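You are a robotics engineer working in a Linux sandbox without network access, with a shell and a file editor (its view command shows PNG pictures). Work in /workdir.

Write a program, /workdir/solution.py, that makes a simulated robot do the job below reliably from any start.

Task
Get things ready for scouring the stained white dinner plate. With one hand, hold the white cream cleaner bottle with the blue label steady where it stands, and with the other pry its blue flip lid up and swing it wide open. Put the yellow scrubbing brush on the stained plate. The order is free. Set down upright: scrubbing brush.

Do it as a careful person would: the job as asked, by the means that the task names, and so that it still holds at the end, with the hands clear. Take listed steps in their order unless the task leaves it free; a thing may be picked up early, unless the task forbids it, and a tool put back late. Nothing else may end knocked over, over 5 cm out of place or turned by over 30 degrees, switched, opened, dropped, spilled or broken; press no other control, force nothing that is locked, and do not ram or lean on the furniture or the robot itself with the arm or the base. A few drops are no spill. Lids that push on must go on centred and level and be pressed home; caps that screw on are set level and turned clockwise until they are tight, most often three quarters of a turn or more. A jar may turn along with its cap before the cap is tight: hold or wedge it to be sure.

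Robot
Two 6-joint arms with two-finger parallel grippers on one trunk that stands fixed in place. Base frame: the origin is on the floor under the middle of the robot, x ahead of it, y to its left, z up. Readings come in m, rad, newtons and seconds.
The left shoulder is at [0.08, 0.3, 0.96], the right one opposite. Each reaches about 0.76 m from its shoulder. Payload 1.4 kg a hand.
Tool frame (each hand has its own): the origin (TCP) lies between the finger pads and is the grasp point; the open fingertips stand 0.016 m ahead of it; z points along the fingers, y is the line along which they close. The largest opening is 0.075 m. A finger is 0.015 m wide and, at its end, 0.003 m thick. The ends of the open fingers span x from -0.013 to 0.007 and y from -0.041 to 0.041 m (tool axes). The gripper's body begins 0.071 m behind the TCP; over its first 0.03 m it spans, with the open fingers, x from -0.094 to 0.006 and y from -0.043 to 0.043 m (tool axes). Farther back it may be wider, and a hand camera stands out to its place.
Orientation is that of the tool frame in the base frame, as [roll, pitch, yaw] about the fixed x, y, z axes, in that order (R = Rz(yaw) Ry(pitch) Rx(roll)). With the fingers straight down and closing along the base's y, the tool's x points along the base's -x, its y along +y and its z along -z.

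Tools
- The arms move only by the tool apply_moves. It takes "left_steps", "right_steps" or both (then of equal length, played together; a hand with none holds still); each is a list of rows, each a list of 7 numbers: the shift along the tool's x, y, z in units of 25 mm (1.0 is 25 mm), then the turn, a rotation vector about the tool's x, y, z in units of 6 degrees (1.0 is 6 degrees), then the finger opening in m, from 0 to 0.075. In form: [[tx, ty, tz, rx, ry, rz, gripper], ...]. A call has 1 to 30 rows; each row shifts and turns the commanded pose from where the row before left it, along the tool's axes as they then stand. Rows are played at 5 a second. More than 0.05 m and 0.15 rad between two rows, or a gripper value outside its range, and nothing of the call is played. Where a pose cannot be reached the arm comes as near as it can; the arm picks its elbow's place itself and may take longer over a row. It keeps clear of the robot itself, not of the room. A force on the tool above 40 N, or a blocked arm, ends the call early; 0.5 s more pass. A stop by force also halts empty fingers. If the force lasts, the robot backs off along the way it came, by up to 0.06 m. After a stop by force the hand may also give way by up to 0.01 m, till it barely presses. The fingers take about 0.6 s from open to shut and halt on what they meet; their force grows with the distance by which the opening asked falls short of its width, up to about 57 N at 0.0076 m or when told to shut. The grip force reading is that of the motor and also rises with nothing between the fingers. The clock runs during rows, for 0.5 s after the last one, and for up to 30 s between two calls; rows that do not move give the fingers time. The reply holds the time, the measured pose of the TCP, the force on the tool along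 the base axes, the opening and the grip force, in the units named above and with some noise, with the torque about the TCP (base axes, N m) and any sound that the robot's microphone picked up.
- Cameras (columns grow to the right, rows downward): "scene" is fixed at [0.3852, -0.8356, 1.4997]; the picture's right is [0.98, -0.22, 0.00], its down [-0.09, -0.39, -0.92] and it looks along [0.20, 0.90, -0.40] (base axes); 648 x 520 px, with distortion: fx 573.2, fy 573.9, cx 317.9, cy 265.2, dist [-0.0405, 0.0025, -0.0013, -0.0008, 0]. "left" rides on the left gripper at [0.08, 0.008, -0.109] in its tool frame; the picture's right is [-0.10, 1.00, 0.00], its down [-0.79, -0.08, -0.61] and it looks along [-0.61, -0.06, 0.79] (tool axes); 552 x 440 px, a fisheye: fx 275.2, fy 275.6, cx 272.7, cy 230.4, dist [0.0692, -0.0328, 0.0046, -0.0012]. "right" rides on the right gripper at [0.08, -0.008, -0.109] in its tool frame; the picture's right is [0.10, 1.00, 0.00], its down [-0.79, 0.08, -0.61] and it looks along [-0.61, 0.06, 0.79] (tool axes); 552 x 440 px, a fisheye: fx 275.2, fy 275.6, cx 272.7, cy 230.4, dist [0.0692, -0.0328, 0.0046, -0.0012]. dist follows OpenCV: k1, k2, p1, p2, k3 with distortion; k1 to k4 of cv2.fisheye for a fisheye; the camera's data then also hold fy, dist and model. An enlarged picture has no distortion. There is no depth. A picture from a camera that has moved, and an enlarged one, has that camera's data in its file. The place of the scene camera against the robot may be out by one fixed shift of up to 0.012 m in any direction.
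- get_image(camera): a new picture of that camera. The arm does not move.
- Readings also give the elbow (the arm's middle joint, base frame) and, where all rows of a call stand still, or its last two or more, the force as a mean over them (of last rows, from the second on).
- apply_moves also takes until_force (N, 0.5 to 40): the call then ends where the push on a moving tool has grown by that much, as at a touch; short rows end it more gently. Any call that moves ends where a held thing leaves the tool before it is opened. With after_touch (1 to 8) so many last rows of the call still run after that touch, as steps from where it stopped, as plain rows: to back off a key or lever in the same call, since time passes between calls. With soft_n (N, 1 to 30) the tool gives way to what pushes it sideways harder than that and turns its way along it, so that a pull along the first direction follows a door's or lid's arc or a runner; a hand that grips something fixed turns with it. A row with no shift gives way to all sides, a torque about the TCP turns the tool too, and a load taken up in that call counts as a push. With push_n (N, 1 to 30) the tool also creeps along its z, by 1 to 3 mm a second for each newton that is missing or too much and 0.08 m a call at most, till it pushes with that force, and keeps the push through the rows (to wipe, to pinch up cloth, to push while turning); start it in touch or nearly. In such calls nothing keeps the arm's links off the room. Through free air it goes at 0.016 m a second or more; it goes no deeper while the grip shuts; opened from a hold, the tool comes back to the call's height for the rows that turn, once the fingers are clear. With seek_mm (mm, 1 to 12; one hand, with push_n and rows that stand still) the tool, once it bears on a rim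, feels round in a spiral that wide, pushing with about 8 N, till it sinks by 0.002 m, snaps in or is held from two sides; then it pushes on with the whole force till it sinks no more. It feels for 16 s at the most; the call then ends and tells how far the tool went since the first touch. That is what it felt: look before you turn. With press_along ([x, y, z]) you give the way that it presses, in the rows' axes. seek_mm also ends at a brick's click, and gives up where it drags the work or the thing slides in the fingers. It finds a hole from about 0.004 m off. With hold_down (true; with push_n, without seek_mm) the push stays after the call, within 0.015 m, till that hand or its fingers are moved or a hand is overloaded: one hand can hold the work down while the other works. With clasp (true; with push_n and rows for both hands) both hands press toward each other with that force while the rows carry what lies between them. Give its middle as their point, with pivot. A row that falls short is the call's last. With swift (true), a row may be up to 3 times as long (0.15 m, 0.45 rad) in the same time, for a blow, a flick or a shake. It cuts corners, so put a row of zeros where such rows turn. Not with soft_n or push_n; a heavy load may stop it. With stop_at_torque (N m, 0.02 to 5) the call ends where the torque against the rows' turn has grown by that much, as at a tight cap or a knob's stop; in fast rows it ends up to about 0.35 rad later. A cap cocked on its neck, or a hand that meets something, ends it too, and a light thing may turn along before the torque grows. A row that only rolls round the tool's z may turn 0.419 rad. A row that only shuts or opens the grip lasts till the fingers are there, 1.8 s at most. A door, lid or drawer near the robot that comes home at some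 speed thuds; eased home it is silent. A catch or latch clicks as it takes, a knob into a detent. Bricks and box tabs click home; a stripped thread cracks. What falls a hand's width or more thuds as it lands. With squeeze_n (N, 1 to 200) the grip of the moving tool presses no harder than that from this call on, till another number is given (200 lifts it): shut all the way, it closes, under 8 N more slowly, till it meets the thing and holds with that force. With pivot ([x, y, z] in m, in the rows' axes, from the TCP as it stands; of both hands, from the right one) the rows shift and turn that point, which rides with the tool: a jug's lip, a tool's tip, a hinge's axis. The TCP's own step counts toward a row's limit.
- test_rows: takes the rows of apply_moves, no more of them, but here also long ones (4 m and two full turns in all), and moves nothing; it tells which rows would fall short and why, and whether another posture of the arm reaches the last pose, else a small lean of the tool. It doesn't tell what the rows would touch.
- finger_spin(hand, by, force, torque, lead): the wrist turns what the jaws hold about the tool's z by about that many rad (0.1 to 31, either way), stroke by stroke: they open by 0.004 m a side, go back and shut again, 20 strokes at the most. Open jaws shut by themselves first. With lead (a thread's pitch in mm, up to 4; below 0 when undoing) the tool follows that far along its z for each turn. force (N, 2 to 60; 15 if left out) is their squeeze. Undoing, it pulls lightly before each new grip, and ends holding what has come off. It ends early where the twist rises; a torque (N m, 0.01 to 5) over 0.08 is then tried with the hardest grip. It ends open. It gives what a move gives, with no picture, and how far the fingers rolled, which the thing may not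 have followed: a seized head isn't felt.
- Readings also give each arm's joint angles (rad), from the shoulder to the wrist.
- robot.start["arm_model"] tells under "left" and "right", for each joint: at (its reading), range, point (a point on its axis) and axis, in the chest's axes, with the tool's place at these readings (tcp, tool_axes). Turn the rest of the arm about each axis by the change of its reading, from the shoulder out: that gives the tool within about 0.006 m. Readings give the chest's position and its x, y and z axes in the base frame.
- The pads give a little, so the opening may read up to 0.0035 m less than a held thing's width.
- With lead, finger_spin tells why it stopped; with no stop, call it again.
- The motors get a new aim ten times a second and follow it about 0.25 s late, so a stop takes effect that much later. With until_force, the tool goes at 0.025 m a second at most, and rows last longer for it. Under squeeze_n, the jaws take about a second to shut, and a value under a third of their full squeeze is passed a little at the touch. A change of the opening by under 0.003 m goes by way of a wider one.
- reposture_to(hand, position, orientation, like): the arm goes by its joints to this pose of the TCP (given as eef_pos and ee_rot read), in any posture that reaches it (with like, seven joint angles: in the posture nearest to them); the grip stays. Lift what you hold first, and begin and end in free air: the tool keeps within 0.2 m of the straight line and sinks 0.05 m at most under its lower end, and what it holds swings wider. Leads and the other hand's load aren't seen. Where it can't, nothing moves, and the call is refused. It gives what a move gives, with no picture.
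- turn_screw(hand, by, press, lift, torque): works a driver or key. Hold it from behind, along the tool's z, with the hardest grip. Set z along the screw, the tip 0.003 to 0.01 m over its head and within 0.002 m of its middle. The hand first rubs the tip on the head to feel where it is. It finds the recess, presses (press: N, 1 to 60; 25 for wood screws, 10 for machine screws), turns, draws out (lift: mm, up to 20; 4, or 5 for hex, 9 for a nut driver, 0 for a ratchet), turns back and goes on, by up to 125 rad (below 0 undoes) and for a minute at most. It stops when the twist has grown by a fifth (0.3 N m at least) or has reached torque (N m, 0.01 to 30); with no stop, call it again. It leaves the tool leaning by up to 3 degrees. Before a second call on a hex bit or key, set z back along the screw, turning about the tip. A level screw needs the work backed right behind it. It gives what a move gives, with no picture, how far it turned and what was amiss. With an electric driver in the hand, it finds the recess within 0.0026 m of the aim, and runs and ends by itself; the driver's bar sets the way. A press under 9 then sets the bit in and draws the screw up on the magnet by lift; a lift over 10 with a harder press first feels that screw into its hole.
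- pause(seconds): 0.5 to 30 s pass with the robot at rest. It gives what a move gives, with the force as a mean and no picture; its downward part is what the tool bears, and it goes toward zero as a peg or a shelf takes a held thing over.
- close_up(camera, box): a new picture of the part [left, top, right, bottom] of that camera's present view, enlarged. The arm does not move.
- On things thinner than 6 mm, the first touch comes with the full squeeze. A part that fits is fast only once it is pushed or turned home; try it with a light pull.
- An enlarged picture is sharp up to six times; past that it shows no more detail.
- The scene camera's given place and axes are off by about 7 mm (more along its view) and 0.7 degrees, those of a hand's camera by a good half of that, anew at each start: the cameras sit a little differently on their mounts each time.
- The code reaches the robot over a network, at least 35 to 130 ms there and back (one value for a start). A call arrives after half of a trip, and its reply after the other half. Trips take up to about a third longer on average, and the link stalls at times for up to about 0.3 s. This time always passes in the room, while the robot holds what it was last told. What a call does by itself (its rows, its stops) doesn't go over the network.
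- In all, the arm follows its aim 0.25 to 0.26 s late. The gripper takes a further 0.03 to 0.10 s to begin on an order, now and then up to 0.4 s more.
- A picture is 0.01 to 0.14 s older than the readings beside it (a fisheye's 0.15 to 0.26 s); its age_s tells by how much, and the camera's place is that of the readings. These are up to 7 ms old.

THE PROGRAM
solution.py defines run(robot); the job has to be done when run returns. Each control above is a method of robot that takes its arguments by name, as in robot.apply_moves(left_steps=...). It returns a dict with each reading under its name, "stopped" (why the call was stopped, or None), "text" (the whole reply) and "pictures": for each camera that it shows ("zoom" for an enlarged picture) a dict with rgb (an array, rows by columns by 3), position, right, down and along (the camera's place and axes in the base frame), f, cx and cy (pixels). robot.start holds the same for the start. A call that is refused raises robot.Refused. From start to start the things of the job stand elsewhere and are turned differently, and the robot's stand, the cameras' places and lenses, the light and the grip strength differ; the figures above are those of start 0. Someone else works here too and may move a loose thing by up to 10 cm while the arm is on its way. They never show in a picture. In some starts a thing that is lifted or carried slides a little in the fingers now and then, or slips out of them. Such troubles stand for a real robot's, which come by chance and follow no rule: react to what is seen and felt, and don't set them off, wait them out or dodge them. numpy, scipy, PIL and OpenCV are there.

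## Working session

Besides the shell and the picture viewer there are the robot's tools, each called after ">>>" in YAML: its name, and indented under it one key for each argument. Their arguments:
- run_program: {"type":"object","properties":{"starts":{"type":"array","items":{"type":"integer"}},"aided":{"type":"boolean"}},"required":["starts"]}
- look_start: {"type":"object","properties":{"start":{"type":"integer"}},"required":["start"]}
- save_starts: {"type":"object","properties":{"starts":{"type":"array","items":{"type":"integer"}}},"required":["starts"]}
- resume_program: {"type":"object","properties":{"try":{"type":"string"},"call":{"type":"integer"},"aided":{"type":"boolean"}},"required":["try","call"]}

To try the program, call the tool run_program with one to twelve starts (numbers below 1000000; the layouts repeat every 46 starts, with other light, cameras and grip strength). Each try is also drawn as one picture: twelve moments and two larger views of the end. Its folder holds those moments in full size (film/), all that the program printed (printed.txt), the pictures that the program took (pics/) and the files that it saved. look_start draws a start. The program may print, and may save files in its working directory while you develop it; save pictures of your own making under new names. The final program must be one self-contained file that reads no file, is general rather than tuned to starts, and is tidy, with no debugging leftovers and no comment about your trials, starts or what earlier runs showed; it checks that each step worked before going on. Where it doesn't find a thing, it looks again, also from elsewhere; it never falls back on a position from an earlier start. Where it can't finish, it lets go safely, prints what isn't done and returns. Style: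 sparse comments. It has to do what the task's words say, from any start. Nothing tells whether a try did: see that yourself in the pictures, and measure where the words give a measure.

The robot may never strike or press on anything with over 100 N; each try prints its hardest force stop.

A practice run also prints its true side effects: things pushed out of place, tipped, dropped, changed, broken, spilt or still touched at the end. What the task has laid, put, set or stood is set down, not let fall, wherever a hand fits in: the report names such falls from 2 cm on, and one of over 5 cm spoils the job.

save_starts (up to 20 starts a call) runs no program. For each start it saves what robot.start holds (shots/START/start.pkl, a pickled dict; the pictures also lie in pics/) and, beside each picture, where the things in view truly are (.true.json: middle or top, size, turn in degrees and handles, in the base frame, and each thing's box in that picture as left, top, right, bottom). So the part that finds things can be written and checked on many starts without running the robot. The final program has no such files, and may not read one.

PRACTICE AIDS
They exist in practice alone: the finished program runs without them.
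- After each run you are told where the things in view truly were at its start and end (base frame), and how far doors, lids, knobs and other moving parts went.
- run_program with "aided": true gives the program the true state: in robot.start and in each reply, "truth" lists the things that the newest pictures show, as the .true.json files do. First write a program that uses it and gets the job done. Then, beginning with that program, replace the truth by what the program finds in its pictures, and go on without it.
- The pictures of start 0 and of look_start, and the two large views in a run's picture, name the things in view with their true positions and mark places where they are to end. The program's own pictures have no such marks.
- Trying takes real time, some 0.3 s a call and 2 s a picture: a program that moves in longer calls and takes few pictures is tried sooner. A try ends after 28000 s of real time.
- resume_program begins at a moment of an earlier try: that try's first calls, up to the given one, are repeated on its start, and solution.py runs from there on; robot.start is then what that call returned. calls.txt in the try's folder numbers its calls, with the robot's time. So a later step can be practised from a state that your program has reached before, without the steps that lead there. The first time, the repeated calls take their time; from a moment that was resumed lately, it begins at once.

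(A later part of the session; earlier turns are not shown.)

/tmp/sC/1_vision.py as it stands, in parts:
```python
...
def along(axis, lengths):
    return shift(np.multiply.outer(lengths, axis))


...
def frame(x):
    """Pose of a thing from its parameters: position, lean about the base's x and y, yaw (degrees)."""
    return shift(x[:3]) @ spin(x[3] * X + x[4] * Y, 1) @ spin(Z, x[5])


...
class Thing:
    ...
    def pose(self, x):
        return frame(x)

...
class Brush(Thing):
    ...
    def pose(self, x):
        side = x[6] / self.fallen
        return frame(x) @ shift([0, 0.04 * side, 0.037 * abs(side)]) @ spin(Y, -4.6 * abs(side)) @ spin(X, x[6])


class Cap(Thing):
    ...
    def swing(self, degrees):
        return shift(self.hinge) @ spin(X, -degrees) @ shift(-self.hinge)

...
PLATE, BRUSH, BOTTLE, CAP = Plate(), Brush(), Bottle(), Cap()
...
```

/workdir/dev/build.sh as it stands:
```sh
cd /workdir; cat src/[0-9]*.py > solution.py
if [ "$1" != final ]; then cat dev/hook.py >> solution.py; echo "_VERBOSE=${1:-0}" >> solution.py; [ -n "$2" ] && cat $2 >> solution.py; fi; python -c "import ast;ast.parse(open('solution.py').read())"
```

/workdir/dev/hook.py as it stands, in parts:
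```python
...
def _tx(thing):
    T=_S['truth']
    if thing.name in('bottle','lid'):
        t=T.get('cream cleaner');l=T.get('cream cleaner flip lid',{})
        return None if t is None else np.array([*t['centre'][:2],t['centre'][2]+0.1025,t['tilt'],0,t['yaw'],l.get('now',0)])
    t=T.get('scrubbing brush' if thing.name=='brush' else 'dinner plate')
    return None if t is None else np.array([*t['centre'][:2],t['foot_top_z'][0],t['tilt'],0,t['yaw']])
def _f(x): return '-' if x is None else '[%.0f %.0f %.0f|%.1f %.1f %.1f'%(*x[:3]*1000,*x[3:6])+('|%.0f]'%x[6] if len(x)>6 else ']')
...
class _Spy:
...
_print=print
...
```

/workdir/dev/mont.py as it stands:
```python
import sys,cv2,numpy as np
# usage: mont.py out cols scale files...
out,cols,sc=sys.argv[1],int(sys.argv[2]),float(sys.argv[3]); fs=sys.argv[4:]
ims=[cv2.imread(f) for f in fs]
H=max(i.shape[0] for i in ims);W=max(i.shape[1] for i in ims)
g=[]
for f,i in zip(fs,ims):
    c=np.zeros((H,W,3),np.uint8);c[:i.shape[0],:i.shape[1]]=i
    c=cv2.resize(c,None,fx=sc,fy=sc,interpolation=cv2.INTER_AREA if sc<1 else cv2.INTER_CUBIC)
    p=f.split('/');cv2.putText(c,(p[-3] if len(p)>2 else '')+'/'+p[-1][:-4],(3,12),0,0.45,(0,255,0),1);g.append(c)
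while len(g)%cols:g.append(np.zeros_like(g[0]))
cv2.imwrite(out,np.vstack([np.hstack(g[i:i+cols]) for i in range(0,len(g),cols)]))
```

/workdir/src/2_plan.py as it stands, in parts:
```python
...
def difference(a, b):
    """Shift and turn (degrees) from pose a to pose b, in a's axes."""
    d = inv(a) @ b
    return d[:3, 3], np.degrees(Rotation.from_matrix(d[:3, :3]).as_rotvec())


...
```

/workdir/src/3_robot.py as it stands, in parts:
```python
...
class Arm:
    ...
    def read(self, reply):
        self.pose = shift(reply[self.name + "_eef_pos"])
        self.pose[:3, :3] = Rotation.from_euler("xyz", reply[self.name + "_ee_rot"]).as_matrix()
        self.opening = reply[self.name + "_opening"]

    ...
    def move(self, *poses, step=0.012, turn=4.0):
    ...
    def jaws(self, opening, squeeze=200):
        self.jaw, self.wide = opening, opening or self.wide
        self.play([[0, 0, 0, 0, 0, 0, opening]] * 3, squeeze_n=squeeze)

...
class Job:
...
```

```bash
cd /workdir && cat src/1_vision.py
```

```text
"""Sets the scrubbing brush on the stained plate, then holds the cream cleaner and opens its flip lid."""
import copy
from collections import namedtuple
from itertools import product

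import cv2
import numpy as np
from numpy.linalg import inv, norm
from scipy.ndimage import gaussian_filter1d, map_coordinates
from scipy.spatial.distance import cdist
from scipy.spatial.transform import Rotation

X, Y, Z = np.eye(3)
COUNTER = 0.90


def unit(v):
    return v / (norm(v, axis=-1, keepdims=True) + 1e-12)


def wrap(degrees):
    return (degrees + 180) % 360 - 180


def azimuth(v):
    return np.degrees(np.arctan2(v[1], v[0]))


def shift(offset):
    T = np.tile(np.eye(4), np.shape(offset)[:-1] + (1, 1))
    T[..., :3, 3] = offset
    return T


def spin(axis, degrees):
    T = np.tile(np.eye(4), np.shape(degrees) + (1, 1))
    turns = np.multiply.outer(np.radians(np.ravel(degrees)), axis)
    T[..., :3, :3] = Rotation.from_rotvec(turns).as_matrix().reshape(np.shape(degrees) + (3, 3))
    return T


def along(axis, lengths):
    return shift(np.multiply.outer(lengths, axis))


def apply(T, points):
    return np.atleast_2d(points) @ np.swapaxes(T[..., :3, :3], -1, -2) + T[..., None, :3, 3]


def carried(T, balls):
    centres = apply(T, balls[:, :3])
    return np.concatenate([centres, np.broadcast_to(balls[:, 3:], centres.shape[:-1] + (1,))], -1)


def frame(x):
    """Pose of a thing from its parameters: position, lean about the base's x and y, yaw (degrees)."""
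    return shift(x[:3]) @ spin(x[3] * X + x[4] * Y, 1) @ spin(Z, x[5])


# ---------------------------------------------------------------- pictures

class View:
    def __init__(self, picture, offset=0.0):
        self.rgb = cv2.GaussianBlur(picture["rgb"].astype(np.float32), (0, 0), 0.8)
        self.size = np.array(self.rgb.shape[1::-1])
        self.pos = np.array(picture["position"], float) + offset
        u, _, v = np.linalg.svd(np.array([picture["right"], picture["down"], picture["along"]], float))
        self.axes = u @ v
        self.f = np.array([picture["f"], picture.get("fy", picture["f"])])
        self.c = np.array([picture["cx"], picture["cy"]])
        self.fisheye = picture.get("model") == "fisheye"
        self.k = list(picture.get("dist", []))[:4 if self.fisheye else 2]
        self.clear = np.ones(self.rgb.shape[:2], np.float32)

    def hide(self, balls, target):
        """Leaves out the pixels covered by those of the balls that are nearer than the target."""
        centres = balls[:, :3] - self.pos
        tangent = norm(centres, axis=1) ** 2 - balls[:, 3] ** 2
        near = (tangent > 0) & (norm(centres[:, :2], axis=1) < norm((target - self.pos)[:2]))
        rays = self.ray(np.stack(np.meshgrid(*(np.arange(1.5, n, 4) for n in self.size)), -1))
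        free = (rays @ centres[near].T < np.sqrt(tangent[near])).all(-1)
        self.clear = cv2.resize(free.astype(np.float32), tuple(self.size))
        return self

    def moved(self, T):
        view = copy.copy(self)
        view.pos, view.axes = apply(T, self.pos)[0], self.axes @ T[:3, :3].T
        return view

    def gain(self, t):
        return np.polyval(self.k[::-1] + [1], np.minimum(t * t, 2.5))

    def project(self, points):
        d = (points - self.pos) @ self.axes.T
        r = np.hypot(d[..., 0], d[..., 1]) + 1e-12
        t = np.arctan2(r, d[..., 2]) if self.fisheye else r / np.maximum(d[..., 2], 0.01)
        return d[..., :2] * (t * self.gain(t) / r)[..., None] * self.f + self.c

    def ray(self, uv):
        m = (uv - self.c) / self.f
        t = r = norm(m, axis=-1, keepdims=True) + 1e-12
        for _ in range(8):
            t = r / self.gain(t)
        t = t if self.fisheye else np.arctan(t)
        return np.concatenate([m / r * np.sin(t), np.cos(t)], -1) @ self.axes

    def scale(self, point):
        """Pixels per metre at a point."""
        side = unit(np.cross(point - self.pos, self.axes[1]))
        return norm(self.project(point + 1e-3 * side) - self.project(point)) * 1e3

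    def inside(self, uv, margin=0):
        return np.all((uv >= margin) & (uv <= self.size - 1 - margin), -1)

    def box(self, points, margin):
        """Left, top, right and bottom of the pixels within a margin (m) of the points."""
        uv, r = self.project(np.atleast_2d(points)), max(margin * self.scale(np.atleast_2d(points).mean(0)), 12)
        corners = np.clip(uv.min(0) - r, 0, self.size - 24), np.clip(uv.max(0) + r, 24, self.size)
        return np.hstack(corners).astype(int).tolist()


def sample(image, uv):
    if image.ndim == 3:
        return np.stack([sample(image[..., k], uv) for k in range(image.shape[2])], -1)
    return map_coordinates(image, [uv[..., 1], uv[..., 0]], order=1, mode="nearest")


def shrink(image, size):
    return cv2.resize(image, tuple(size), interpolation=cv2.INTER_AREA)


def ramp(x, low, high):
    return np.clip((x - low) / (high - low), 0, 1)


def blue(rgb):
    r, b = np.maximum(rgb[..., 0], 0.75 * rgb[..., 1]), rgb[..., 2]
    grey = (abs(b - r) < 0.15 * r) & (r > 50)
    if grey.any():
        b = b * np.median(r[grey] / b[grey])
    return ramp((b - r) / (b + r + 30), 0.05, 0.17)


def yellow(rgb):
    r, g, b = rgb[..., 0], rgb[..., 1], rgb[..., 2]
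    warm = np.minimum(r, g)
    return ramp((warm - b) / (warm + b + 40), 0.10, 0.24) * ramp(r / (g + 1), 0.92, 1.0) * ramp(warm, 35, 60)


def china(rgb):
    """White, or the yellow of a brush that stands on it."""
    low, high = rgb.min(-1), rgb.max(-1)
    white = ramp(low / np.percentile(low[::4, ::4], 98), 0.35, 0.6) * ramp(low / (high + 1), 0.55, 0.7)
    return np.maximum(white, 0.6 * yellow(rgb))


class Silhouette:
    """A thing's coloured convex parts in a picture, less the blinds that hide them."""

    def __init__(self, view, thing, x):
        parts, blinds = thing.visible(apply(inv(frame(x)), view.pos)[0])
        self.view, self.vertices = view, np.vstack(parts + blinds)
        self.blind = np.arange(len(parts + blinds)) >= len(parts)
        self.points = thing.placed(x, self.vertices)
        self.uv = np.clip(view.project(self.points), -9000, 9000).astype(np.float32)
        ends = np.cumsum([0] + [len(part) for part in parts + blinds])
        self.hulls = [a + cv2.convexHull(self.uv[a:b], returnPoints=False)[:, 0] for a, b in zip(ends, ends[1:])]

    def mask(self, size):
        mask = np.zeros(2 * size[::-1], np.uint8)
        for hull, blind in zip(self.hulls, self.blind):
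            corners = (self.uv[hull] + 0.5) * 2 * size / self.view.size - 0.5
            cv2.fillConvexPoly(mask, np.round(corners * 16).astype(np.int32), 0 if blind else 255, shift=4)
        return shrink(mask, size).astype(np.float32) / 255

    def outline(self, gap):
        """Samples along the edge, a gap (m) apart: two vertices, the share of the second and the outward normal."""
        i, j = np.hstack(self.hulls), np.hstack([np.roll(hull, -1) for hull in self.hulls])
        owner = np.repeat(np.arange(len(self.hulls)), [len(hull) for hull in self.hulls])
        edge = self.uv[j] - self.uv[i]
        length = norm(self.points[j] - self.points[i], axis=1) + 1e-9
        run = np.cumsum(length)
        at = np.arange(gap / 2, run[-1], gap)
        e = np.searchsorted(run, at)
        share, normal = np.c_[1 - (run[e] - at) / length[e]], unit(edge[e, ::-1] * [1, -1])
        probe = self.view.project(self.points[i[e]] * (1 - share) + self.points[j[e]] * share) + 0.3 * normal
        q = probe[:, None] - self.uv[i]
        firsts = np.searchsorted(owner, np.arange(len(self.hulls)))
        within = np.minimum.reduceat(edge[:, 0] * q[..., 1] - edge[:, 1] * q[..., 0], firsts, 1) > 0
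        blind = self.blind[owner[e]]
        keep = (within.any(1) == blind) & ~within[:, self.blind].any(1)
        keep &= self.view.inside(probe, 4) & (sample(self.view.clear, probe) > 0.5)
        return i[e][keep], j[e][keep], share[keep], np.where(blind[:, None], -normal, normal)[keep]


def search(view, tone, thing, guesses, radius):
    """Slides the silhouette of each guess over the picture; gives (overlap, parameters), the best first."""
    found, maps = [], {}
    for x in guesses:
        middle = apply(frame(x), thing.middle)[0]
        px = view.scale(middle)
        step = max(1, int(px * thing.grain))
        size, r = view.size // step, int(radius * px / step) + 1
        if step not in maps:
            maps[step] = [shrink(tone * view.clear, size), shrink(1 - view.clear, size)]
        mask = Silhouette(view, thing, x).mask(size)
        if mask.sum() < 20:
            continue
        u, v, w, h = cv2.boundingRect((mask > 0).astype(np.uint8))
        rim = int(0.02 * px / step) + 1
        mask = np.pad(mask[v:v + h, u:u + w], rim)
        around = cv2.dilate(mask, np.ones((2 * rim + 1, 2 * rim + 1))) - mask
        shown, hidden = (np.pad(m, r + rim)[v:v + h + 2 * (r + rim), u:u + w + 2 * (r + rim)] for m in maps[step])
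        inner, outer, lost = (cv2.matchTemplate(image, template, cv2.TM_CCORR)
                              for image, template in ((shown, mask), (shown, around), (hidden, mask)))
        _, overlap, _, at = cv2.minMaxLoc(inner / (mask.sum() + outer - 0.8 * lost))
        ray = view.ray(view.project(middle) + (np.array(at) - r) * view.size / size)
        moved = view.pos + ray * norm(middle - view.pos) - middle
        found.append((overlap, np.r_[x[:3] + moved, x[3:]]))
    return sorted(found, key=lambda item: -item[0])


def fit(view, tone, thing, prior, spread, reaches, start=None):
    """Pulls the silhouette onto the picture's edges; gives the share of it that matches and the parameters."""
    x, spread, match = np.array(prior if start is None else start, float), np.array(spread, float), 0.0
    px = view.scale(apply(frame(x), thing.middle)[0])
    for reach in np.maximum(np.array(reaches) * px, 2.5):
        shape = Silhouette(view, thing, x)
        i, j, share, normal = shape.outline(thing.grain)
        if len(i) < 12:
            return 0.0, x

        def pixels(y):
            points = thing.placed(y, shape.vertices)
            return view.project(points[i] * (1 - share) + points[j] * share)

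        uv = pixels(x)
        t, dt = np.linspace(-2 * reach, 2 * reach, 41, retstep=True)
        line = uv[:, None] + t[:, None] * normal[:, None]
        if reach > max(0.0025 * px, 2.5):
            edge = np.maximum(-gaussian_filter1d(sample(tone, line), 1.2, axis=1, order=1), 0)
        else:
            slope = gaussian_filter1d(np.sqrt(sample(view.rgb, line) + 4), 1.2, axis=1, order=1)
            slope = norm(slope, axis=2) / dt
            sides = sample(tone, uv[:, None] + np.c_[[-2, -1, 1, 2]] * (0.001 * px + 1.5) * normal[:, None])
            edge = slope / (slope + 0.5) * ramp(sides[:, :2].max(1) - sides[:, 2:].min(1), 0, 0.4)[:, None]
        k = np.argmax((edge * np.exp(-0.3 * (t / reach) ** 2))[:, 1:-1], 1) + 1
        a, b, c = (edge[np.arange(len(k)), k + d] for d in (-1, 0, 1))
        offset = t[k] + dt * np.clip(0.5 * (a - c) / (a - 2 * b + c - 1e-9), -1, 1)
        weight = ramp(b / (np.percentile(b, 75) + 1e-6), 0.15, 0.6)
        jac = np.stack([((pixels(x + 0.01 * d) - uv) * normal).sum(1) * 100 for d in np.diag(spread)], 1)
        noise, move = max(0.8, reach / 4), np.zeros(len(x))
        for n in range(8):
            miss = (offset - jac @ move) / noise / (1 + 3 / (1 + n))
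            weighted = jac.T * weight / (1 + miss ** 2) ** 2 / noise ** 2 * min(1, 60 / len(i))
            move = np.linalg.solve(weighted @ jac + np.eye(len(x)), weighted @ offset + (prior - x) / spread)
        x = x + move * spread
        match = np.mean((weight > 0) & (abs(offset - jac @ move) < 1 + 0.0004 * px))
    return match, x


# ---------------------------------------------------------------- the things, as convex parts

def ring(radius, z, n=40):
    a = np.linspace(0, 2 * np.pi, n, endpoint=False)
    return np.column_stack([np.column_stack([np.cos(a), np.sin(a)]) * radius, np.full(n, z)])


class Thing:
    farthest, foot = 1.0, 0.0
    least, likely, sure = 0.3, 0.45, 0.62  # qualities of a fit: to follow it, to accept it, to look no further

    def visible(self, eye):
        return self.parts, []

    def stances(self, x):
        """The ways it may rest there, each with the doubt that it must overcome."""
        return [(x, 0)]

    def whole(self, view, x):
        """Whether the view shows the part that tells it from other things of its colour."""
        return True

    def pose(self, x):
        return frame(x)

    def placed(self, x, vertices):
        return apply(self.pose(x), vertices)

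    def corners(self, x):
        return self.placed(x, np.vstack(self.parts))

    def solid(self, x):
        return carried(self.pose(x), self.balls)


class Plate(Thing):
    name, colour, middle, grain, yaws = "plate", staticmethod(china), 0.02 * Z, 0.005, [0]
    parts = [np.vstack([ring(0.135, 0.024), ring(0.135, 0.021), ring(0.08, 0.0)])]
    balls = np.array([[*p, 0.014] for p in np.vstack([ring(0.122, 0.012, 36), ring(0.095, 0.006, 24)])])


class Brush(Thing):
    """The origin lies under its middle and x runs toward its point. A seventh parameter is its roll."""
    name, colour, middle, grain = "brush", staticmethod(yellow), 0.04 * Z, 0.003
    yaws, farthest, least, sure = range(0, 360, 15), 0.9, 0.5, 0.75
    fallen, propped, leaning = 105.5, 80, 25  # its roll: handle on the counter, on the plate's rim, in the air
    bar, block = np.array([-0.0096, 0, 0.0743]), np.array([-0.005, 0.012, 0.018])
    balls = np.array([[x, 0, z, r] for x in np.linspace(-0.055, 0.05, 5) for z, r in ((0.025, 0.032), (0.066, 0.019))])

    def __init__(self):
        plan = np.array([[-81.6, 17], [-76.6, 23.2], [37.6, 31.6], [53.6, 28.6], [78.6, 8.3], [81.6, 4]])
        plan = np.vstack([plan, plan * [1, -1]])
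        inner = plan - 2.4 * unit(plan * [0.2, 1])
        layers = ((inner, 23.3), (plan, 25.7), (plan, 33.3), (inner, 35.7))
        block = np.vstack([np.column_stack([edge, np.full(len(edge), z)]) for edge, z in layers])
        path = np.array([[-65.7, 35.7], [-66.7, 59.9], [-61.5, 70], [-51.7, 74.3],
                         [32.5, 74.3], [42.3, 70], [49.9, 59.9], [54.3, 35.7]])
        way = unit(np.diff(path, axis=0))
        way = unit(np.vstack([way[:1], way[1:] + way[:-1], way[-1:]]))
        c, s = ring(1, 0, 12).T[:2]
        cuts = [np.column_stack([p[0] - 9.7 * d[1] * c, 14.4 * s, p[1] + 9.7 * d[0] * c]) for p, d in zip(path, way)]
        self.parts = [part / 1000 for part in [block] + [np.vstack(pair) for pair in zip(cuts, cuts[1:])]]

    def stances(self, x):
        rolls = (self.fallen, 0.05), (self.propped, 0.08), (self.leaning, 0.12)
        return [(np.r_[x[:6], 0], 0)] + [(np.r_[x[:6], way * roll], doubt) for roll, doubt in rolls for way in (1, -1)]

    def upright(self, x):
        return abs(x[6]) < 30

    def pose(self, x):
        side = x[6] / self.fallen
        return frame(x) @ shift([0, 0.04 * side, 0.037 * abs(side)]) @ spin(Y, -4.6 * abs(side)) @ spin(X, x[6])


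class Cap(Thing):
    """The origin is the middle of the seam and the lid's tab faces -y. A seventh parameter is the lid's angle."""
    name, colour, middle, grain = "lid", staticmethod(blue), 0.01 * Z, 0.001
    hinge = np.array([0, 0.020, 0.002])
    lid = np.vstack([ring(0.01955, 0), ring(0.01955, 0.0085), ring(0.019, 0.0099), ring(0.0176, 0.0105)])
    tab = np.array(list(product((-0.006, 0.006), (-0.018, -0.0235), (0.003, 0.005))))
    parts = [lid, tab, np.vstack([ring(0.01955, 0), ring(0.01955, -0.0137)])]
    neck = np.vstack([ring(0.0168, -0.0137), ring(0.0175, -0.03)])
    shoulder = np.vstack([ring(0.017, -0.018), ring([0.0325, 0.0225], -0.042), ring([0.039, 0.0245], -0.056)])

    def swing(self, degrees):
        return shift(self.hinge) @ spin(X, -degrees) @ shift(-self.hinge)

    def visible(self, eye):
        return self.parts[:3], [self.neck, self.shoulder] if eye[2] < -0.0137 else []

    def placed(self, x, vertices):
        n = len(self.lid) + len(self.tab)
        return super().placed(x, np.vstack([apply(self.swing(x[6]), vertices[:n]), vertices[n:]]))


class Bottle(Cap):
    """The cap with the blue of the front and back labels."""
    name, middle, grain, yaws, farthest = "bottle", -0.08 * Z, 0.002, range(0, 360, 15), 0.85
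    foot = 0.205
    balls = np.array([[x, 0, z, 0.025] for x in (-0.017, 0.017) for z in np.linspace(-0.185, -0.06, 6)]
                     + [[0, 0, -0.035, 0.027], [0, 0, -0.003, 0.023]])

    def __init__(self):
        self.parts, self.normals = list(Cap.parts), []
        for side, half, top, bottom in ((-1, 0.0378, -0.071, -0.186), (1, 0.0345, -0.089, -0.180)):
            xs = half * np.array([-1, -0.91, -0.75, -0.45, 0, 0.45, 0.75, 0.91, 1])
            edge = np.column_stack([xs, side * 0.0234 * (1 - abs(xs / 0.04) ** 2.6) ** (1 / 2.6), 0 * xs])
            for k, (a, b) in enumerate(zip(edge, edge[1:])):
                solid = side < 0 or k in (0, 7)
                for band in [(top, bottom)] if solid else [(top, top - 0.01), (bottom + 0.003, bottom)]:
                    self.parts.append(np.array([p + z * Z for p in (a, b) for z in band]))
                    self.normals.append(side * unit(np.cross(Z, b - a)))

    def visible(self, eye):
        cap, blinds = super().visible(eye)
        labels = [part for part, normal in zip(self.parts[3:], self.normals) if unit(eye - part[0]) @ normal > 0.03]
        return cap + labels, blinds[:1]

    def whole(self, view, x):
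        return sample(blue(view.rgb), view.project(apply(frame(x), ring(0.012, -0.006)))).mean() > 0.3


PLATE, BRUSH, BOTTLE, CAP = Plate(), Brush(), Bottle(), Cap()
LID_ANGLES = range(0, 151, 10)


def standing(thing, xy, yaw=0.0):
    return np.array([*xy[:2], COUNTER + thing.foot, 0, 0, yaw] + [0] * (thing is not PLATE))


def turned(x, yaws):
    return [np.r_[x[:5], yaw, x[6:]] for yaw in yaws]


def candidates(view, thing):
    """Places on the counter where the thing may stand, the likeliest first."""
    tone, guesses, places = thing.colour(view.rgb), [], []
    for xy in product(np.arange(0.35, 0.96, 0.1), np.arange(-0.75, 0.56, 0.1)):
        x = standing(thing, xy)
        middle = x[:3] + thing.middle
        left, top, right, bottom = view.box(middle, 0.05)
        ahead = unit(middle - view.pos) @ view.axes[2] > 0.5
        if ahead and view.inside(view.project(middle)) and tone[top:bottom, left:right].max() > 0.7:
            guesses += turned(x, thing.yaws[::3])
    for overlap, x in search(view, tone, thing, guesses, 0.06):
        ray = x[:3] + thing.middle - view.pos
        x[:3] += ray * (standing(thing, x)[2] - x[2]) / min(ray[2], -0.05)
        fresh = all(norm(x[:2] - other[:2]) > 0.1 for other in places)
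        if overlap > 0.15 and fresh and norm(x[:2]) < thing.farthest:
            places.append(x)
    return places[:3]


def locate(view, thing, guesses, radius, spread):
    """Best fit near the guesses: its quality, from 0 to 1, and its parameters."""
    tone, best = thing.colour(view.rgb), (0.0, guesses[0])
    for _, x in search(view, tone, thing, guesses, radius)[:5]:
        prior = np.r_[guesses[0][:5], x[5:]]
        match, x = fit(view, tone, thing, prior, spread[:len(x)], [0.008, 0.006, 0.004, 0.003, 0.002, 0.001], x)
        for overlap, _ in search(view, tone, thing, [x], 0):
            best = max(best, (np.sqrt(match * max(overlap, 0)), x), key=lambda item: item[0])
    return best


def locate_lid(view, x, angles):
    """Fits the cap at each of the lid's angles; those near x's own are preferred."""
    spread = [0.0012 if len(angles) == 1 else 0.003] * 3 + [1.5, 1.5, 2]
    fits = [locate(view, CAP, [np.r_[x[:6], angle]], 0.012, spread + [2 if angle > 8 else 0.2]) for angle in angles]
    return max(fits, key=lambda item: item[0] - 0.002 * min(abs(item[1][6] - x[6]), 35))


FINGERTIPS = np.array([[0.0045, -0.0392, 0.015], [0.0045, 0.0392, 0.015]])


def mount_error(view):
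    """The shift of a hand's camera that puts the open fingertips where they are seen; all in the tool frame."""
    grey, across, known = view.rgb.mean(2), [], []
    for tip in FINGERTIPS:
        r = int(0.014 * view.scale(tip))
        left, top = np.maximum(view.project(tip).astype(int) - r, 0)
        patch = grey[top:top + 2 * r, left:left + 2 * r]
        _, labels = cv2.connectedComponents((patch < 0.55 * np.percentile(patch[:r // 2], 25)).astype(np.uint8))
        v, u = np.nonzero(labels == np.bincount(labels[-1], minlength=2)[1:].argmax() + 1)
        if len(v) < 100 or v.min() == 0:
            return None
        ray = view.ray(np.array([left + u[v < v.min() + r / 12].mean(), top + v.min()]))
        across.append(np.eye(3) - np.outer(ray, ray))
        known.append(across[-1] @ (tip - view.pos))
    error, residual = np.linalg.lstsq(np.vstack(across), np.hstack(known), rcond=None)[:2]
    return error if residual[0] < 0.002 ** 2 and norm(error) < 0.025 else None
```

```bash
cd /workdir && python dev/sum.py 071 | cut -c1-1100; cat dev/sum.py; ls runs | tail -15
```

```text
1221(25) |brush 5.6 -1 h-12 t16 r-36 w60 J25 |hold 13.5 -1 h-21 t4 r0 z-89 J45 0/0 J39 40/38 37/38 37/37 J40 56/58 55/58 J40 77/82 76/82 77/82 J40 109/115 114/115 116/115 J40 139/139 140/139 141/139 J40 151/150 S149/150
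1267(25) |brush 5.6 -1 h-12 t16 r-36 w60 J25 |hold 19.7 -1 h-36 t-26 r0 z-34 J47 0/0 J39 24/24 23/24 J40 44/45 42/45 J40 65/65 61/65 60/65 J40 77/83 76/83 77/83 J40 100/106 104/106 106/106 J40 129/130 130/130 J40 143/142 S142/142
1275(33) |brush 4.0 -1 h-167 t27 r24 w60 J26 |hold 18.2 -1 h96 t-26 r0 z-34 19Boq0.41 J46 23Caq0.43 0/0 J39 36/35 35/35 31/35 J40 69/72 67/72 68/72 J36 93/94 92/94 J36 116/113 116/114 117/114 J36 138/132 137/132 130/132 132/132 136/132 J38 148/146 S147/146
1277(35) |brush 4.4 1 h0 t25 r0 w60 J25 |brush 0.9 -1 h0 t25 r0 w60 J25 |hold 10.2 -1 h7 t12 r0 z-110 J46 0/0 J39 18/25 22/25 25/25 J40 38/38 36/35 J40 53/61 59/61 60/61 J39 89/94 90/94 91/95 J40 123/126 125/136 129/136 J40 148/146 S148/146
1280(38) |brush 6.9 -1 h-170 t13 r36 w60 J25 |hold 21.1 -1 h48 t-26 r0 z-34 J50 0/0 J39 19/17^13.0 22/17^13.0 21/17^13.0 J40 53/50^13.0 51/50^13.0 45/50^13.0 46/50^13.0 J40 86/85^13.0 85/85^13.0 J38 105/103^13.0 103/103^13.0 J38 124/122^13.0 123/122^13.0 122/122^13.0 129/122^13.0 J39 137/131^13.0 138/131^13.0 J40 149/142^13.0 S145/143
1282(40) |brush 1.1 -1 h180 t30 r0 w60 J25 |hold 16.3 -1 h108 t-26 r0 z-34 J58 0/0 J39 12/0^14.0 10/0^14.0 0/0^14.0 J39 31/32^14.0 30/32^14.0 J40 50/52^14.0 49/52^14.0 48/52^14.0 J38 70/74^14.0 72/74^14.0 J37 100/98^14.0 J35 125/118^14.0 122/118^14.0 121/118^14.0 J37 141/134^14.0 137/134^14.0 J39 143/144^14.0 146/144^14.0 J40 149/148^14.0 S148/149
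1285(43) |brush 1.4 -1 h0 t25 r0 w60 * the brush has been moved |brush 2.6 -1 h180 t20 r0 w60 J26 !c50   row 2 (right hand): SLIP;  [] |brush 1.4 -1 h0 t25 r0 w60 J25 |hold 5.9 -1 h0 t12 r0 z-107 J45 0/0 J39 33/34 34/34 33/34 J40 76/76 74/76 73/76 J39 114/115 115/115 114/115 113/115 J40 136/138 J40 152/150 S150/150
1294(6) |brush 1.1 -1 h180 t25 r0 w60 J25 !c34   row 3 (right hand): SLIP;  [] |brush 1.1 -1 h180 t25 r0 w60 J25 |hold 6.8 1 h173 t4 r0 z-89 J46 0/0 J39 22/22 21/22 J40 55/52 54/51 41/51 39/51 J40 78/78 J40 104/103 103/103 102/103 J40 135/140 140/140 142/140 J40 154/150 S151/150
1295(7) |brush 7.8 1 h0 t30 r0 w60 * the brush has been moved |brush 9.0 1 h6 t24 r12 w60 J26 |brush 4.4 -1 h8 t18 r24 w60 J26 |hold 19.1 -1 h108 t-26 r0 z-34 J50 0/0 J39 11/9 14/9 19/9 16/9 14/9 13/9 J40 17/19 19/18 J40 29/30 28/30 20/30 18/30 J0 5/0 J38 14/13 15/13 14/13 J40 25/24 26/24 25/24 J40 47/48 46/48 J38 68/72 70/72 J36 90/93 92/93 93/93 J35 116/113 114/113 J36 136/130 132/130 131/130 J38 143/144 144/144 140/144 142/144 142/145 141/145 142/145 J38 146/148 S147/148
1313(25) |brush 6.7 -1 h-12 t16 r-36 w60 J24 !c44   row 1 (right hand): SLIP;  [] |brush 12.5 -1 h-24 t29 r-36 w60 J23 !c81   row 1 (right hand): SLIP;  [] |brush 11.2 -1 h-22 t40 r-24 w60 J25 |brush 5.5 -1 h7 t15 r24 w60 J26 !c178   row 1 (right hand): SLIP;  [] |brush 5.5 -1 h7 t15 r24 w60 J26 |hold 18.0 -1 h-36 t-26 r0 z-34 J46 0/0 J39 25/24 23/24 22/24 23/23 J40 47/46 44/46 J40 67/68 64/68 J40 88/90 86/90 J40 112/113 113/113 114/113 J40 123/126 126/126 127/126 J40 138/139 139/140 J40 151/150 S148/150
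1315(27) |brush 6.1 -1 h173 t15 r-24 w60 J26 |centre 1.9 -1 h180 t16 r0 w60 J26 |centre 2.2 -1 h180 t16 r0 w60 J26 |hold 30.0 |hold 30.0 |hold 30.0 |hold 21.9 -1 h108 t-26 r0 z-34 |hold 14.9 -1 h120 t-26 r0 z-34 J45 |hold 18.2 -1 h108 t-26 r0 z-34 * the bottle is too far for the right hand |hold 13.6 -1 h132 t-26 r0 z-34 J45 |hold 14.3 -1 h120 t-26 r0 z-34 J47 0/0 J39 23/23 J40 45/46 45/45 J40 67/67 66/67 J38 86/88 J37 103/102 104/103 J38 126/118 122/118 J38 143/134 S134/134 J45 S134/134
1340(6) |brush 1.6 -1 h180 t25 r0 w60 J25 |hold 8.6 1 h173 t4 r0 z-89 J46 0/0 J39 25/22 24/22 21/22 J40 53/51 52/51 47/51 48/51 J40 77/74 76/74 J40 103/98 101/98 99/98 98/98 J40 134/133 136/133 137/133 J40 155/147 S153/147
import sys,glob,re,os
runs=sorted(glob.glob('/workdir/runs/*'));k=sys.argv[1] if len(sys.argv)>1 else runs[-1].split('/')[-1][:3]
for d in sorted(glob.glob(f'/workdir/runs/{k}_*'),key=lambda d:int(d.split('start')[1])):
    s=int(d.split('start')[1]);o=[f'{s}({s%46})'];low=[]
    if len(sys.argv)>2 and str(s) not in sys.argv[2:]: continue
    for l in open(d+'/dbg.txt') if os.path.exists(d+'/dbg.txt') else []:
        l=l.strip()
        if l.startswith('plan'): o.append('|'+re.sub(r' \[.*','',l[5:]))
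        elif l.startswith('fit'):
            q=float(re.search(r'q([\d.]+)',l)[1]);n=l.split()[2]
            if q<0.45 and not l.endswith('S 0.11') and not l.endswith('S 0.04'): o.append(f'{l[3:5]}{n[:2]}q{q}')
            if n=='Cap':
                a=re.findall(r'\|(-?\d+)\]',l);t=re.search(r'true \[.*?\|([\d.]+)',l)
                e=('S' if ' S' in l else '')+f'{abs(int(a[0]))}'+(f'/{abs(int(a[1]))}' if len(a)>1 else '')+(f'^{t[1]}' if t and float(t[1])>2 else '')
                if o[-1]!=e: o.append(e)
        elif 'jaws' in l:
            w=float(re.search(r'\) ([\d.]+) ',l)[1]);o.append(f'J{w*1000:.0f}')
        elif re.match(r'c\d+ ',l): o.append('!'+re.sub(r"apply_moves|None|hand out of reach, approached as far as the arm can|the commanded pose is now the measured one|\(1 is at the shoulder\)",'',l)[:110].replace('stopped in','').replace('the held thing left the tool','SLIP'))
        elif l.startswith('*') and 'was stopped' not in l: o.append(l[:60])
    print(' '.join(o))
070_start1330
070_start1340
070_start1341
071_start1221
071_start1267
071_start1275
071_start1277
071_start1280
071_start1282
071_start1285
071_start1294
071_start1295
071_start1313
071_start1315
071_start1340
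```

```bash
cd /workdir && ls runs/071_start1282 | head -60; grep -n "Cap\|jaws\|plan" runs/071_start1282/dbg.txt | cut -c1-260 | sed -n 1,16p; echo; grep -n "Cap\|jaws\|plan" runs/071_start1280/dbg.txt | cut -c1-260 | sed -n 1,14p; cat dev/far_hook.py | head -60
```

```text
calls.txt
dbg.txt
film
film.png
fit01.jpg
fit01.pkl
fit02.jpg
fit02.pkl
fit03.jpg
fit03.pkl
fit04.jpg
fit04.pkl
fit05.jpg
fit05.pkl
fit06.jpg
fit06.pkl
fit07.jpg
fit07.pkl
fit08.jpg
fit08.pkl
fit09.jpg
fit09.pkl
fit10.jpg
fit10.pkl
fit11.jpg
fit11.pkl
fit12.jpg
fit12.pkl
fit13.jpg
fit13.pkl
fit14.jpg
fit14.pkl
fit15.jpg
fit15.pkl
fit16.jpg
fit16.pkl
fit17.jpg
fit17.pkl
fit18.jpg
fit18.pkl
fit19.jpg
fit19.pkl
fit20.jpg
fit20.pkl
fit21.jpg
fit21.pkl
fit22.jpg
fit22.pkl
fit23.jpg
fit23.pkl
fit24.jpg
fit24.pkl
fit25.jpg
fit25.pkl
fit26.jpg
fit26.pkl
fit27.jpg
fit27.pkl
fit28.jpg
fit28.pkl
6:plan brush 1.1 -1 h180 t30 r0 w60 [708 -172 911|0.0 0.0 191.2|0]
15:  c31 jaws right (0, 200) 0.0253 [-0.3  0.1  0.1] [ 0.  0. -0.]
25:plan hold 16.3 -1 h108 t-26 r0 z-34
34:  c98 jaws right (0, 40) 0.0582 [-1.5 -0.1  1.2] [ 0.1 -0.1 -0. ]
42:fit22 c112 Cap q0.87 [536 294 1101|1.6 1.4 305.0|0] true [533 294 1106|0.0 0.0 -54.0|-0] H 
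44:fit23 c115 Cap q0.84 [535 294 1101|1.5 3.8 305.2|0] true [533 294 1106|0.0 0.0 -54.0|-0] H 
46:fit24 c122 Cap q0.87 [535 294 1101|2.0 2.6 305.4|0] true [533 294 1106|0.0 0.0 -54.0|-0] H 
47:  c123 jaws left (0, 200) 0.0392 [-0.1 -0.2 -0.1] [ 0.1  0.  -0. ]
48:fit25 c126 Cap q0.65 [539 301 1098|-2.4 2.0 305.8|12] true [519 286 1106|14.0 0.0 -52.0|-0] H 
49:fit26 c126 Cap q0.65 [539 301 1098|-2.5 2.1 305.8|12] true [519 286 1106|14.0 0.0 -52.0|-0] H 
51:fit27 c129 Cap q0.67 [541 303 1096|-2.2 3.3 306.0|10] true [519 287 1106|14.0 0.0 -52.0|-0] H 
52:fit28 c129 Cap q0.70 [542 304 1101|-6.1 4.6 305.2|0] true [519 287 1106|14.0 0.0 -52.0|-0] H 
54:fit29 c136 Cap q0.90 [541 304 1100|-7.8 9.8 306.1|0] true [518 287 1106|14.0 0.0 -53.0|-0] H 
56:fit30 c139 Cap q0.91 [541 303 1100|-8.0 10.8 306.4|0] true [518 287 1106|14.0 0.0 -53.0|-0] H 
57:  c140 jaws left (0, 200) 0.039 [-0.   0.1 -0. ] [-0.1 -0.   0. ]
58:fit31 c143 Cap q0.86 [538 306 1103|-10.0 10.8 307.2|31] true [518 288 1106|14.0 0.0 -53.0|32] H 

6:plan brush 6.9 -1 h-170 t13 r36 w60 [740 10 911|0.0 0.0 186.9|0]
15:  c31 jaws right (0, 200) 0.0249 [-0.4  1.1  0.4] [-0.2 -0.2 -0.1]
25:plan hold 21.1 -1 h48 t-26 r0 z-34
34:  c92 jaws right (0, 40) 0.0498 [ 0.2 -0.4 -0.1] [ 0.1 -0.  -0.3]
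42:fit22 c110 Cap q0.90 [618 218 1108|-3.1 2.9 0.2|-0] true [626 215 1106|1.0 0.0 0.0|-0] H 
44:fit23 c113 Cap q0.86 [618 219 1108|-3.2 3.2 1.2|-0] true [626 215 1106|1.0 0.0 0.0|-0] H 
46:fit24 c120 Cap q0.85 [617 220 1108|-2.0 3.4 1.4|-0] true [626 215 1106|1.0 0.0 1.0|-0] H 
48:fit25 c125 Cap q0.85 [617 219 1107|-1.2 3.8 1.3|-0] true [626 215 1106|1.0 0.0 1.0|-0] H 
49:  c126 jaws left (0, 200) 0.0392 [-0.1  1.9 -0.1] [-0.3  0.1  0.3]
50:fit26 c129 Cap q0.83 [620 225 1103|-10.3 8.0 1.3|19] true [624 199 1108|13.0 0.0 2.0|17] H 
52:fit27 c132 Cap q0.67 [619 227 1105|-12.3 8.1 3.4|22] true [624 199 1106|13.0 0.0 2.0|17] H 
53:fit28 c132 Cap q0.68 [620 226 1107|-11.4 8.8 1.3|21] true [624 199 1106|13.0 0.0 2.0|17] H 
54:  c133 jaws left (0, 10) 0.04 [0.7 1.4 0.3] [-0.4  0.   0. ]
55:fit29 c136 Cap q0.84 [621 228 1106|-12.7 6.1 3.6|53] true [624 199 1106|13.0 0.0 5.0|50] H 
def _gb(s,c,a,o):
    arm,grip=a;T=frame(o)@grip;_say('  hold',arm.name,'spare %.1f'%(1000*posture(arm.side,T)[1]),'seen-known',((o-s.known[BOTTLE])[:3]*1000).round(),'open',arm.opening,_err(arm,T))
_wrap(Job,'grasp_bottle',_gb)
```

```bash
cd /workdir && python dev/mont.py dev/m.png 3 0.7 runs/071_start1282/fit2[3-5].jpg runs/071_start1280/fit2[4-6].jpg
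```

```text
(no output)
```

View /workdir/dev/m.png

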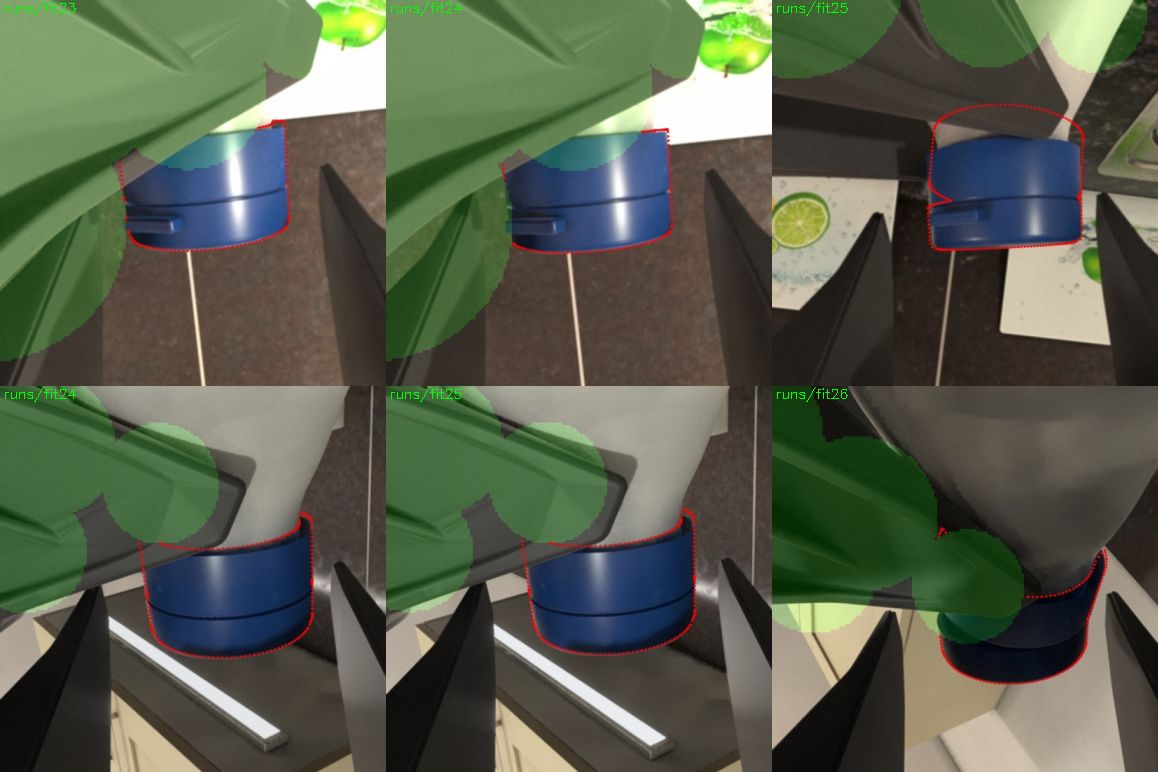

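```bash
cd /workdir && cat dev/hook.py; echo ------; cat dev/exp.py | head -50; echo -----; sed -n 95,130p runs/071_start1282/calls.txt | cut -c1-200
```

```text
import pickle as _pk, time as _tm
_S=dict(truth={},n=0,calls=0,log=open('dbg.txt','w'))
def _say(*a): print(*a,file=_S['log'],flush=True)
def _tx(thing):
    T=_S['truth']
    if thing.name in('bottle','lid'):
        t=T.get('cream cleaner');l=T.get('cream cleaner flip lid',{})
        return None if t is None else np.array([*t['centre'][:2],t['centre'][2]+0.1025,t['tilt'],0,t['yaw'],l.get('now',0)])
    t=T.get('scrubbing brush' if thing.name=='brush' else 'dinner plate')
    return None if t is None else np.array([*t['centre'][:2],t['foot_top_z'][0],t['tilt'],0,t['yaw']])
def _f(x): return '-' if x is None else '[%.0f %.0f %.0f|%.1f %.1f %.1f'%(*x[:3]*1000,*x[3:6])+('|%.0f]'%x[6] if len(x)>6 else ']')
_locate=locate
def locate(view,thing,guesses,radius,spread):
    q,x=_locate(view,thing,guesses,radius,spread)
    if thing is not CAP: _log(view,thing,guesses,radius,spread,q,x)
    return q,x
_ll=locate_lid
def locate_lid(view,x0,angles):
    q,x=_ll(view,x0,angles);_log(view,CAP,[x0],list(angles),None,q,x);return q,x
def _log(view,thing,guesses,radius,spread,q,x):
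    _S['n']+=1
    im=view.rgb.astype(np.uint8).copy();im[...,1]=np.where(view.clear<.5,np.minimum(im[...,1],215)+40,im[...,1]);S=Silhouette(view,thing,x);i,j,sh,n=S.outline(thing.grain);P=thing.placed(x,S.vertices)
    for u in view.project(P[i]*(1-sh)+P[j]*sh): cv2.circle(im,(int(u[0]*16),int(u[1]*16)),20,(255,0,0),-1,cv2.LINE_AA,4)
    cv2.imwrite('fit%02d.jpg'%_S['n'],im[...,::-1])
    v=copy.copy(view);v.rgb=v.rgb.round().astype(np.uint8);v.clear=v.clear.astype(np.uint8)
    _pk.dump((v.__dict__,type(thing).__name__,guesses,radius,spread,q,x,_tx(thing)),open('fit%02d.pkl'%_S['n'],'wb'))
    _say('fit%02d c%d'%(_S['n'],_S['calls']),type(thing).__name__,'q%.2f'%q,_f(x),'true',_f(_tx(thing)),'S' if norm(view.pos-_S['scene'])<0.05 else 'H',radius if thing is not CAP else '')
class _Spy:
    def __init__(s,r): s._r=r;s.start=r.start;_S['scene']=np.array(r.start.get('pictures',{}).get('scene',{}).get('position',[0.385,-0.836,1.5]));s.Refused=r.Refused
    def __getattr__(s,k):
        def f(**a):
            r=getattr(s._r,k)(**a);_S['calls']+=1
            for n in('left','right'): _S[n]=r.get(n+'_contact_force',_S.get(n))
            for t in r.get('truth',[]): _S['truth'][t['name']]=t
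            if r.get('stopped') or any('reach' in n for n in r) or 'sound' in r['text'].lower(): _say('c%d'%_S['calls'],k,r['stopped'],[l[:150] for l in r['text'].split('\n') if 'reach' in l or 'sound' in l.lower()])
            return r
        return f
def _wrap(cls,name,fn):
    old=getattr(cls,name)
    def new(s,*a,**k):
        c=_S['calls'];out=old(s,*a,**k);fn(s,c,a,out);return out
    setattr(cls,name,new)
def _err(s,T): o,r=difference(T,s.pose);return f'{(o*1000).round(1)} {r.round(1)}'
_wrap(Arm,'settle',lambda s,c,a,o:_say('  settle',s.name,(_S['calls']-c)//2,_err(s,a[0]),'stretch',((s.bias@s.aim-s.pose)[:3,3]*1000).round(),'F',_S.get(s.name),'TOUCH' if s.touching else ''))
_wrap(Arm,'jaws',lambda s,c,a,o:_say('  c%d jaws'%_S['calls'],s.name,a,s.opening,_err(s,s.aim)) if a[0]==0 or _VERBOSE else 0)
_wrap(Arm,'lower',lambda s,c,a,o:_say('  lower',_S['calls']-c,_err(s,s.aim),s.opening))
_wrap(Arm,'prepare',lambda s,c,a,o:_say('  mount',s.name,(s.camera.error*1000).round(1)))
def _carry(s,*poses):
    z=[]
    for p in poses: _oc(s,p);z.append(round((s.pose-p)[2,3]*1000))
    _say('  carry',z)
_oc=Arm.carry;Arm.carry=_carry
_Q=[]
def _ql(s,c,a,o): _Q.append((len(a),posture(s.side,s.aim)[0],posture(s.side,s.pose)[0],s.jaw));_pk.dump(_Q,open('q.pkl','wb'))
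_wrap(Arm,'move',_ql)
def _ht(G): return 'h%.0f t%.0f r%.0f'%(azimuth(G[:3,2]),np.degrees(np.arcsin(-G[2,2])),np.degrees(np.arcsin(G[2,1]*.99999)))
_pb,_pr,_ph=plan_placing,plan_righting,plan_hold
def _pl(n,p): _say('plan %s %.1f'%(n,p[0]),*((p[1],_ht(p[2]),'w%.0f'%(p[3]*1000),_f(p[4])) if p[1] else ()));return p
def plan_placing(*a): return _pl('brush',_pb(*a))
def plan_righting(*a): return _pl('right',_pr(*a))
def plan_hold(*a):
    p=_ph(*a);_say('plan hold %.1f'%p[0],*((p[1],_ht(p[2]),'z%.0f'%(p[2][2,3]*1000)) if p[1] else ()));return p
_print=print
def print(*a,**k):
    _print(*a,**k)
    if not k: _say('*',*a)
_run=run
def run(robot):
    _run(_Spy(robot))
_pc=plan_centring
def plan_centring(*a): return _pl('centre',_pc(*a))
_wrap(Arm,'slide',lambda s,c,a,o:_say('  slide',_err(s,a[0])))
------
def both(b,f):
    for h,g in(('left',1),('right',-1)):
        r=b.play(h,b.rows(h,f(g,b.cmd[h][0]),0.04,0.14))
        if np.abs(b.err(h)[0]).max()>10: print(h,b.err(h),[v for k,v in r.items() if 'reach' in k]);b.cmd[h]=b.pose(h)
def run(robot):
    b=Bot2(robot);T=b.truth()
    json.dump(list(T.values()),open('truth.json','w'))
    B=np.array(T['cream cleaner']['centre']);S=np.array(T['scrubbing brush']['centre'])
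    both(b,lambda g,p:[([min(p[0],0.27),p[1],max(p[2],0.93)],tool(0,80)),([0.26,p[1],1.05],tool(0,65)),([0.27,0.3*g,1.15],tool(-25*g,48))])
    b.img('scene');b.zoom('scene',B,0.17);b.zoom('scene',S,0.13)
    for h in('left','right'): b.img(h)
    for h in('left','right'): b.zoom(h,B,0.15);b.zoom(h,S,0.14)
    both(b,lambda g,p:[([0.27,0.38*g,1.25],tool(15*g,10)),([0.22,0.52*g,1.28],tool(60*g,-15))])
    for h in('left','right'):
        p,R=b.pose(h);b.zoom(h,p+R@[0,0,0.01],0.055)
-----
95 141.0 s apply_moves
96 141.8 s apply_moves
97 144.1 s apply_moves
98 146.2 s apply_moves
99 147.2 s apply_moves
100 148.5 s apply_moves
101 152.5 s apply_moves
102 154.9 s apply_moves
103 154.9 s close_up
104 156.7 s apply_moves
105 159.1 s apply_moves
106 159.1 s close_up
107 160.6 s apply_moves
108 163.0 s apply_moves
109 163.1 s close_up
110 164.5 s apply_moves
111 166.9 s apply_moves
112 167.0 s close_up
113 168.3 s apply_moves
114 170.7 s apply_moves
115 170.7 s close_up
116 171.6 s apply_moves
117 174.0 s apply_moves
118 174.7 s apply_moves
119 177.1 s apply_moves
120 177.9 s apply_moves
121 180.3 s apply_moves
122 180.3 s close_up
123 181.8 s apply_moves
124 185.8 s apply_moves
125 187.1 s apply_moves
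126 187.2 s close_up
127 190.9 s apply_moves
128 193.3 s apply_moves
129 193.4 s close_up
130 195.1 s apply_moves
```

```bash
cd /workdir && cat > dev/pry_hook.py <<'EOF'

def _exp(robot,x,side,variant):
    r=_Spy(robot);job=Job(r);arm=job.arms[side];holder=job.arms[-side];holder.jaw=0;arm.jaw=0.06
    x=np.array(x,float);p0=arm.pose.copy();h0=holder.pose.copy()
    def log(tag):
        r.close_up(camera='scene',box=[200,100,500,400]) if 0 else None
        t=_tx(BOTTLE);o,ro=difference(frame(x),frame(x)@inv(frame(x))@arm.pose@inv(p0)@frame(x));ho,hr=difference(frame(x),holder.pose@inv(h0)@frame(x))
        _print(tag,_f(t),'opener',(o*1000).round(1),ro.round(1),'%.1f'%(arm.opening*1000),'holder',(ho*1000).round(1),hr.round(1),'%.1f'%(holder.opening*1000))
    def stroke(turn,up,n=12,chunks=6):
        a=arm.aim.copy();share=np.linspace(0,1,n+1)[1:]
        P=along(Z,up*share)@frame(x)@CAP.swing(turn*share)@inv(frame(x))@a
        for k,c in enumerate(np.array_split(P,chunks)):
            arm.move(*c);holder.read(r.pause(seconds=0.5));r.get_image(camera='scene');log('  %d'%k)
    variant(arm,holder,stroke,log)
    arm.jaws(0.06);r.get_image(camera='scene');log('open')
X1282=[.535,.294,1.101,2.0,2.6,305.4,0]
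X1280=[.617,.219,1.107,-1.2,3.8,1.3,0]
EOF
cat > dev/v.py <<'EOF'
def _v(arm,holder,stroke,log):
    arm.jaws(0,200);stroke(36,0.003)
def run(robot): _exp(robot,X1282,1,_v)
EOF
cat dev/pry_hook.py dev/v.py > dev/x_hook.py; bash dev/build.sh 0 dev/x_hook.py
```

```text
(no output)
```

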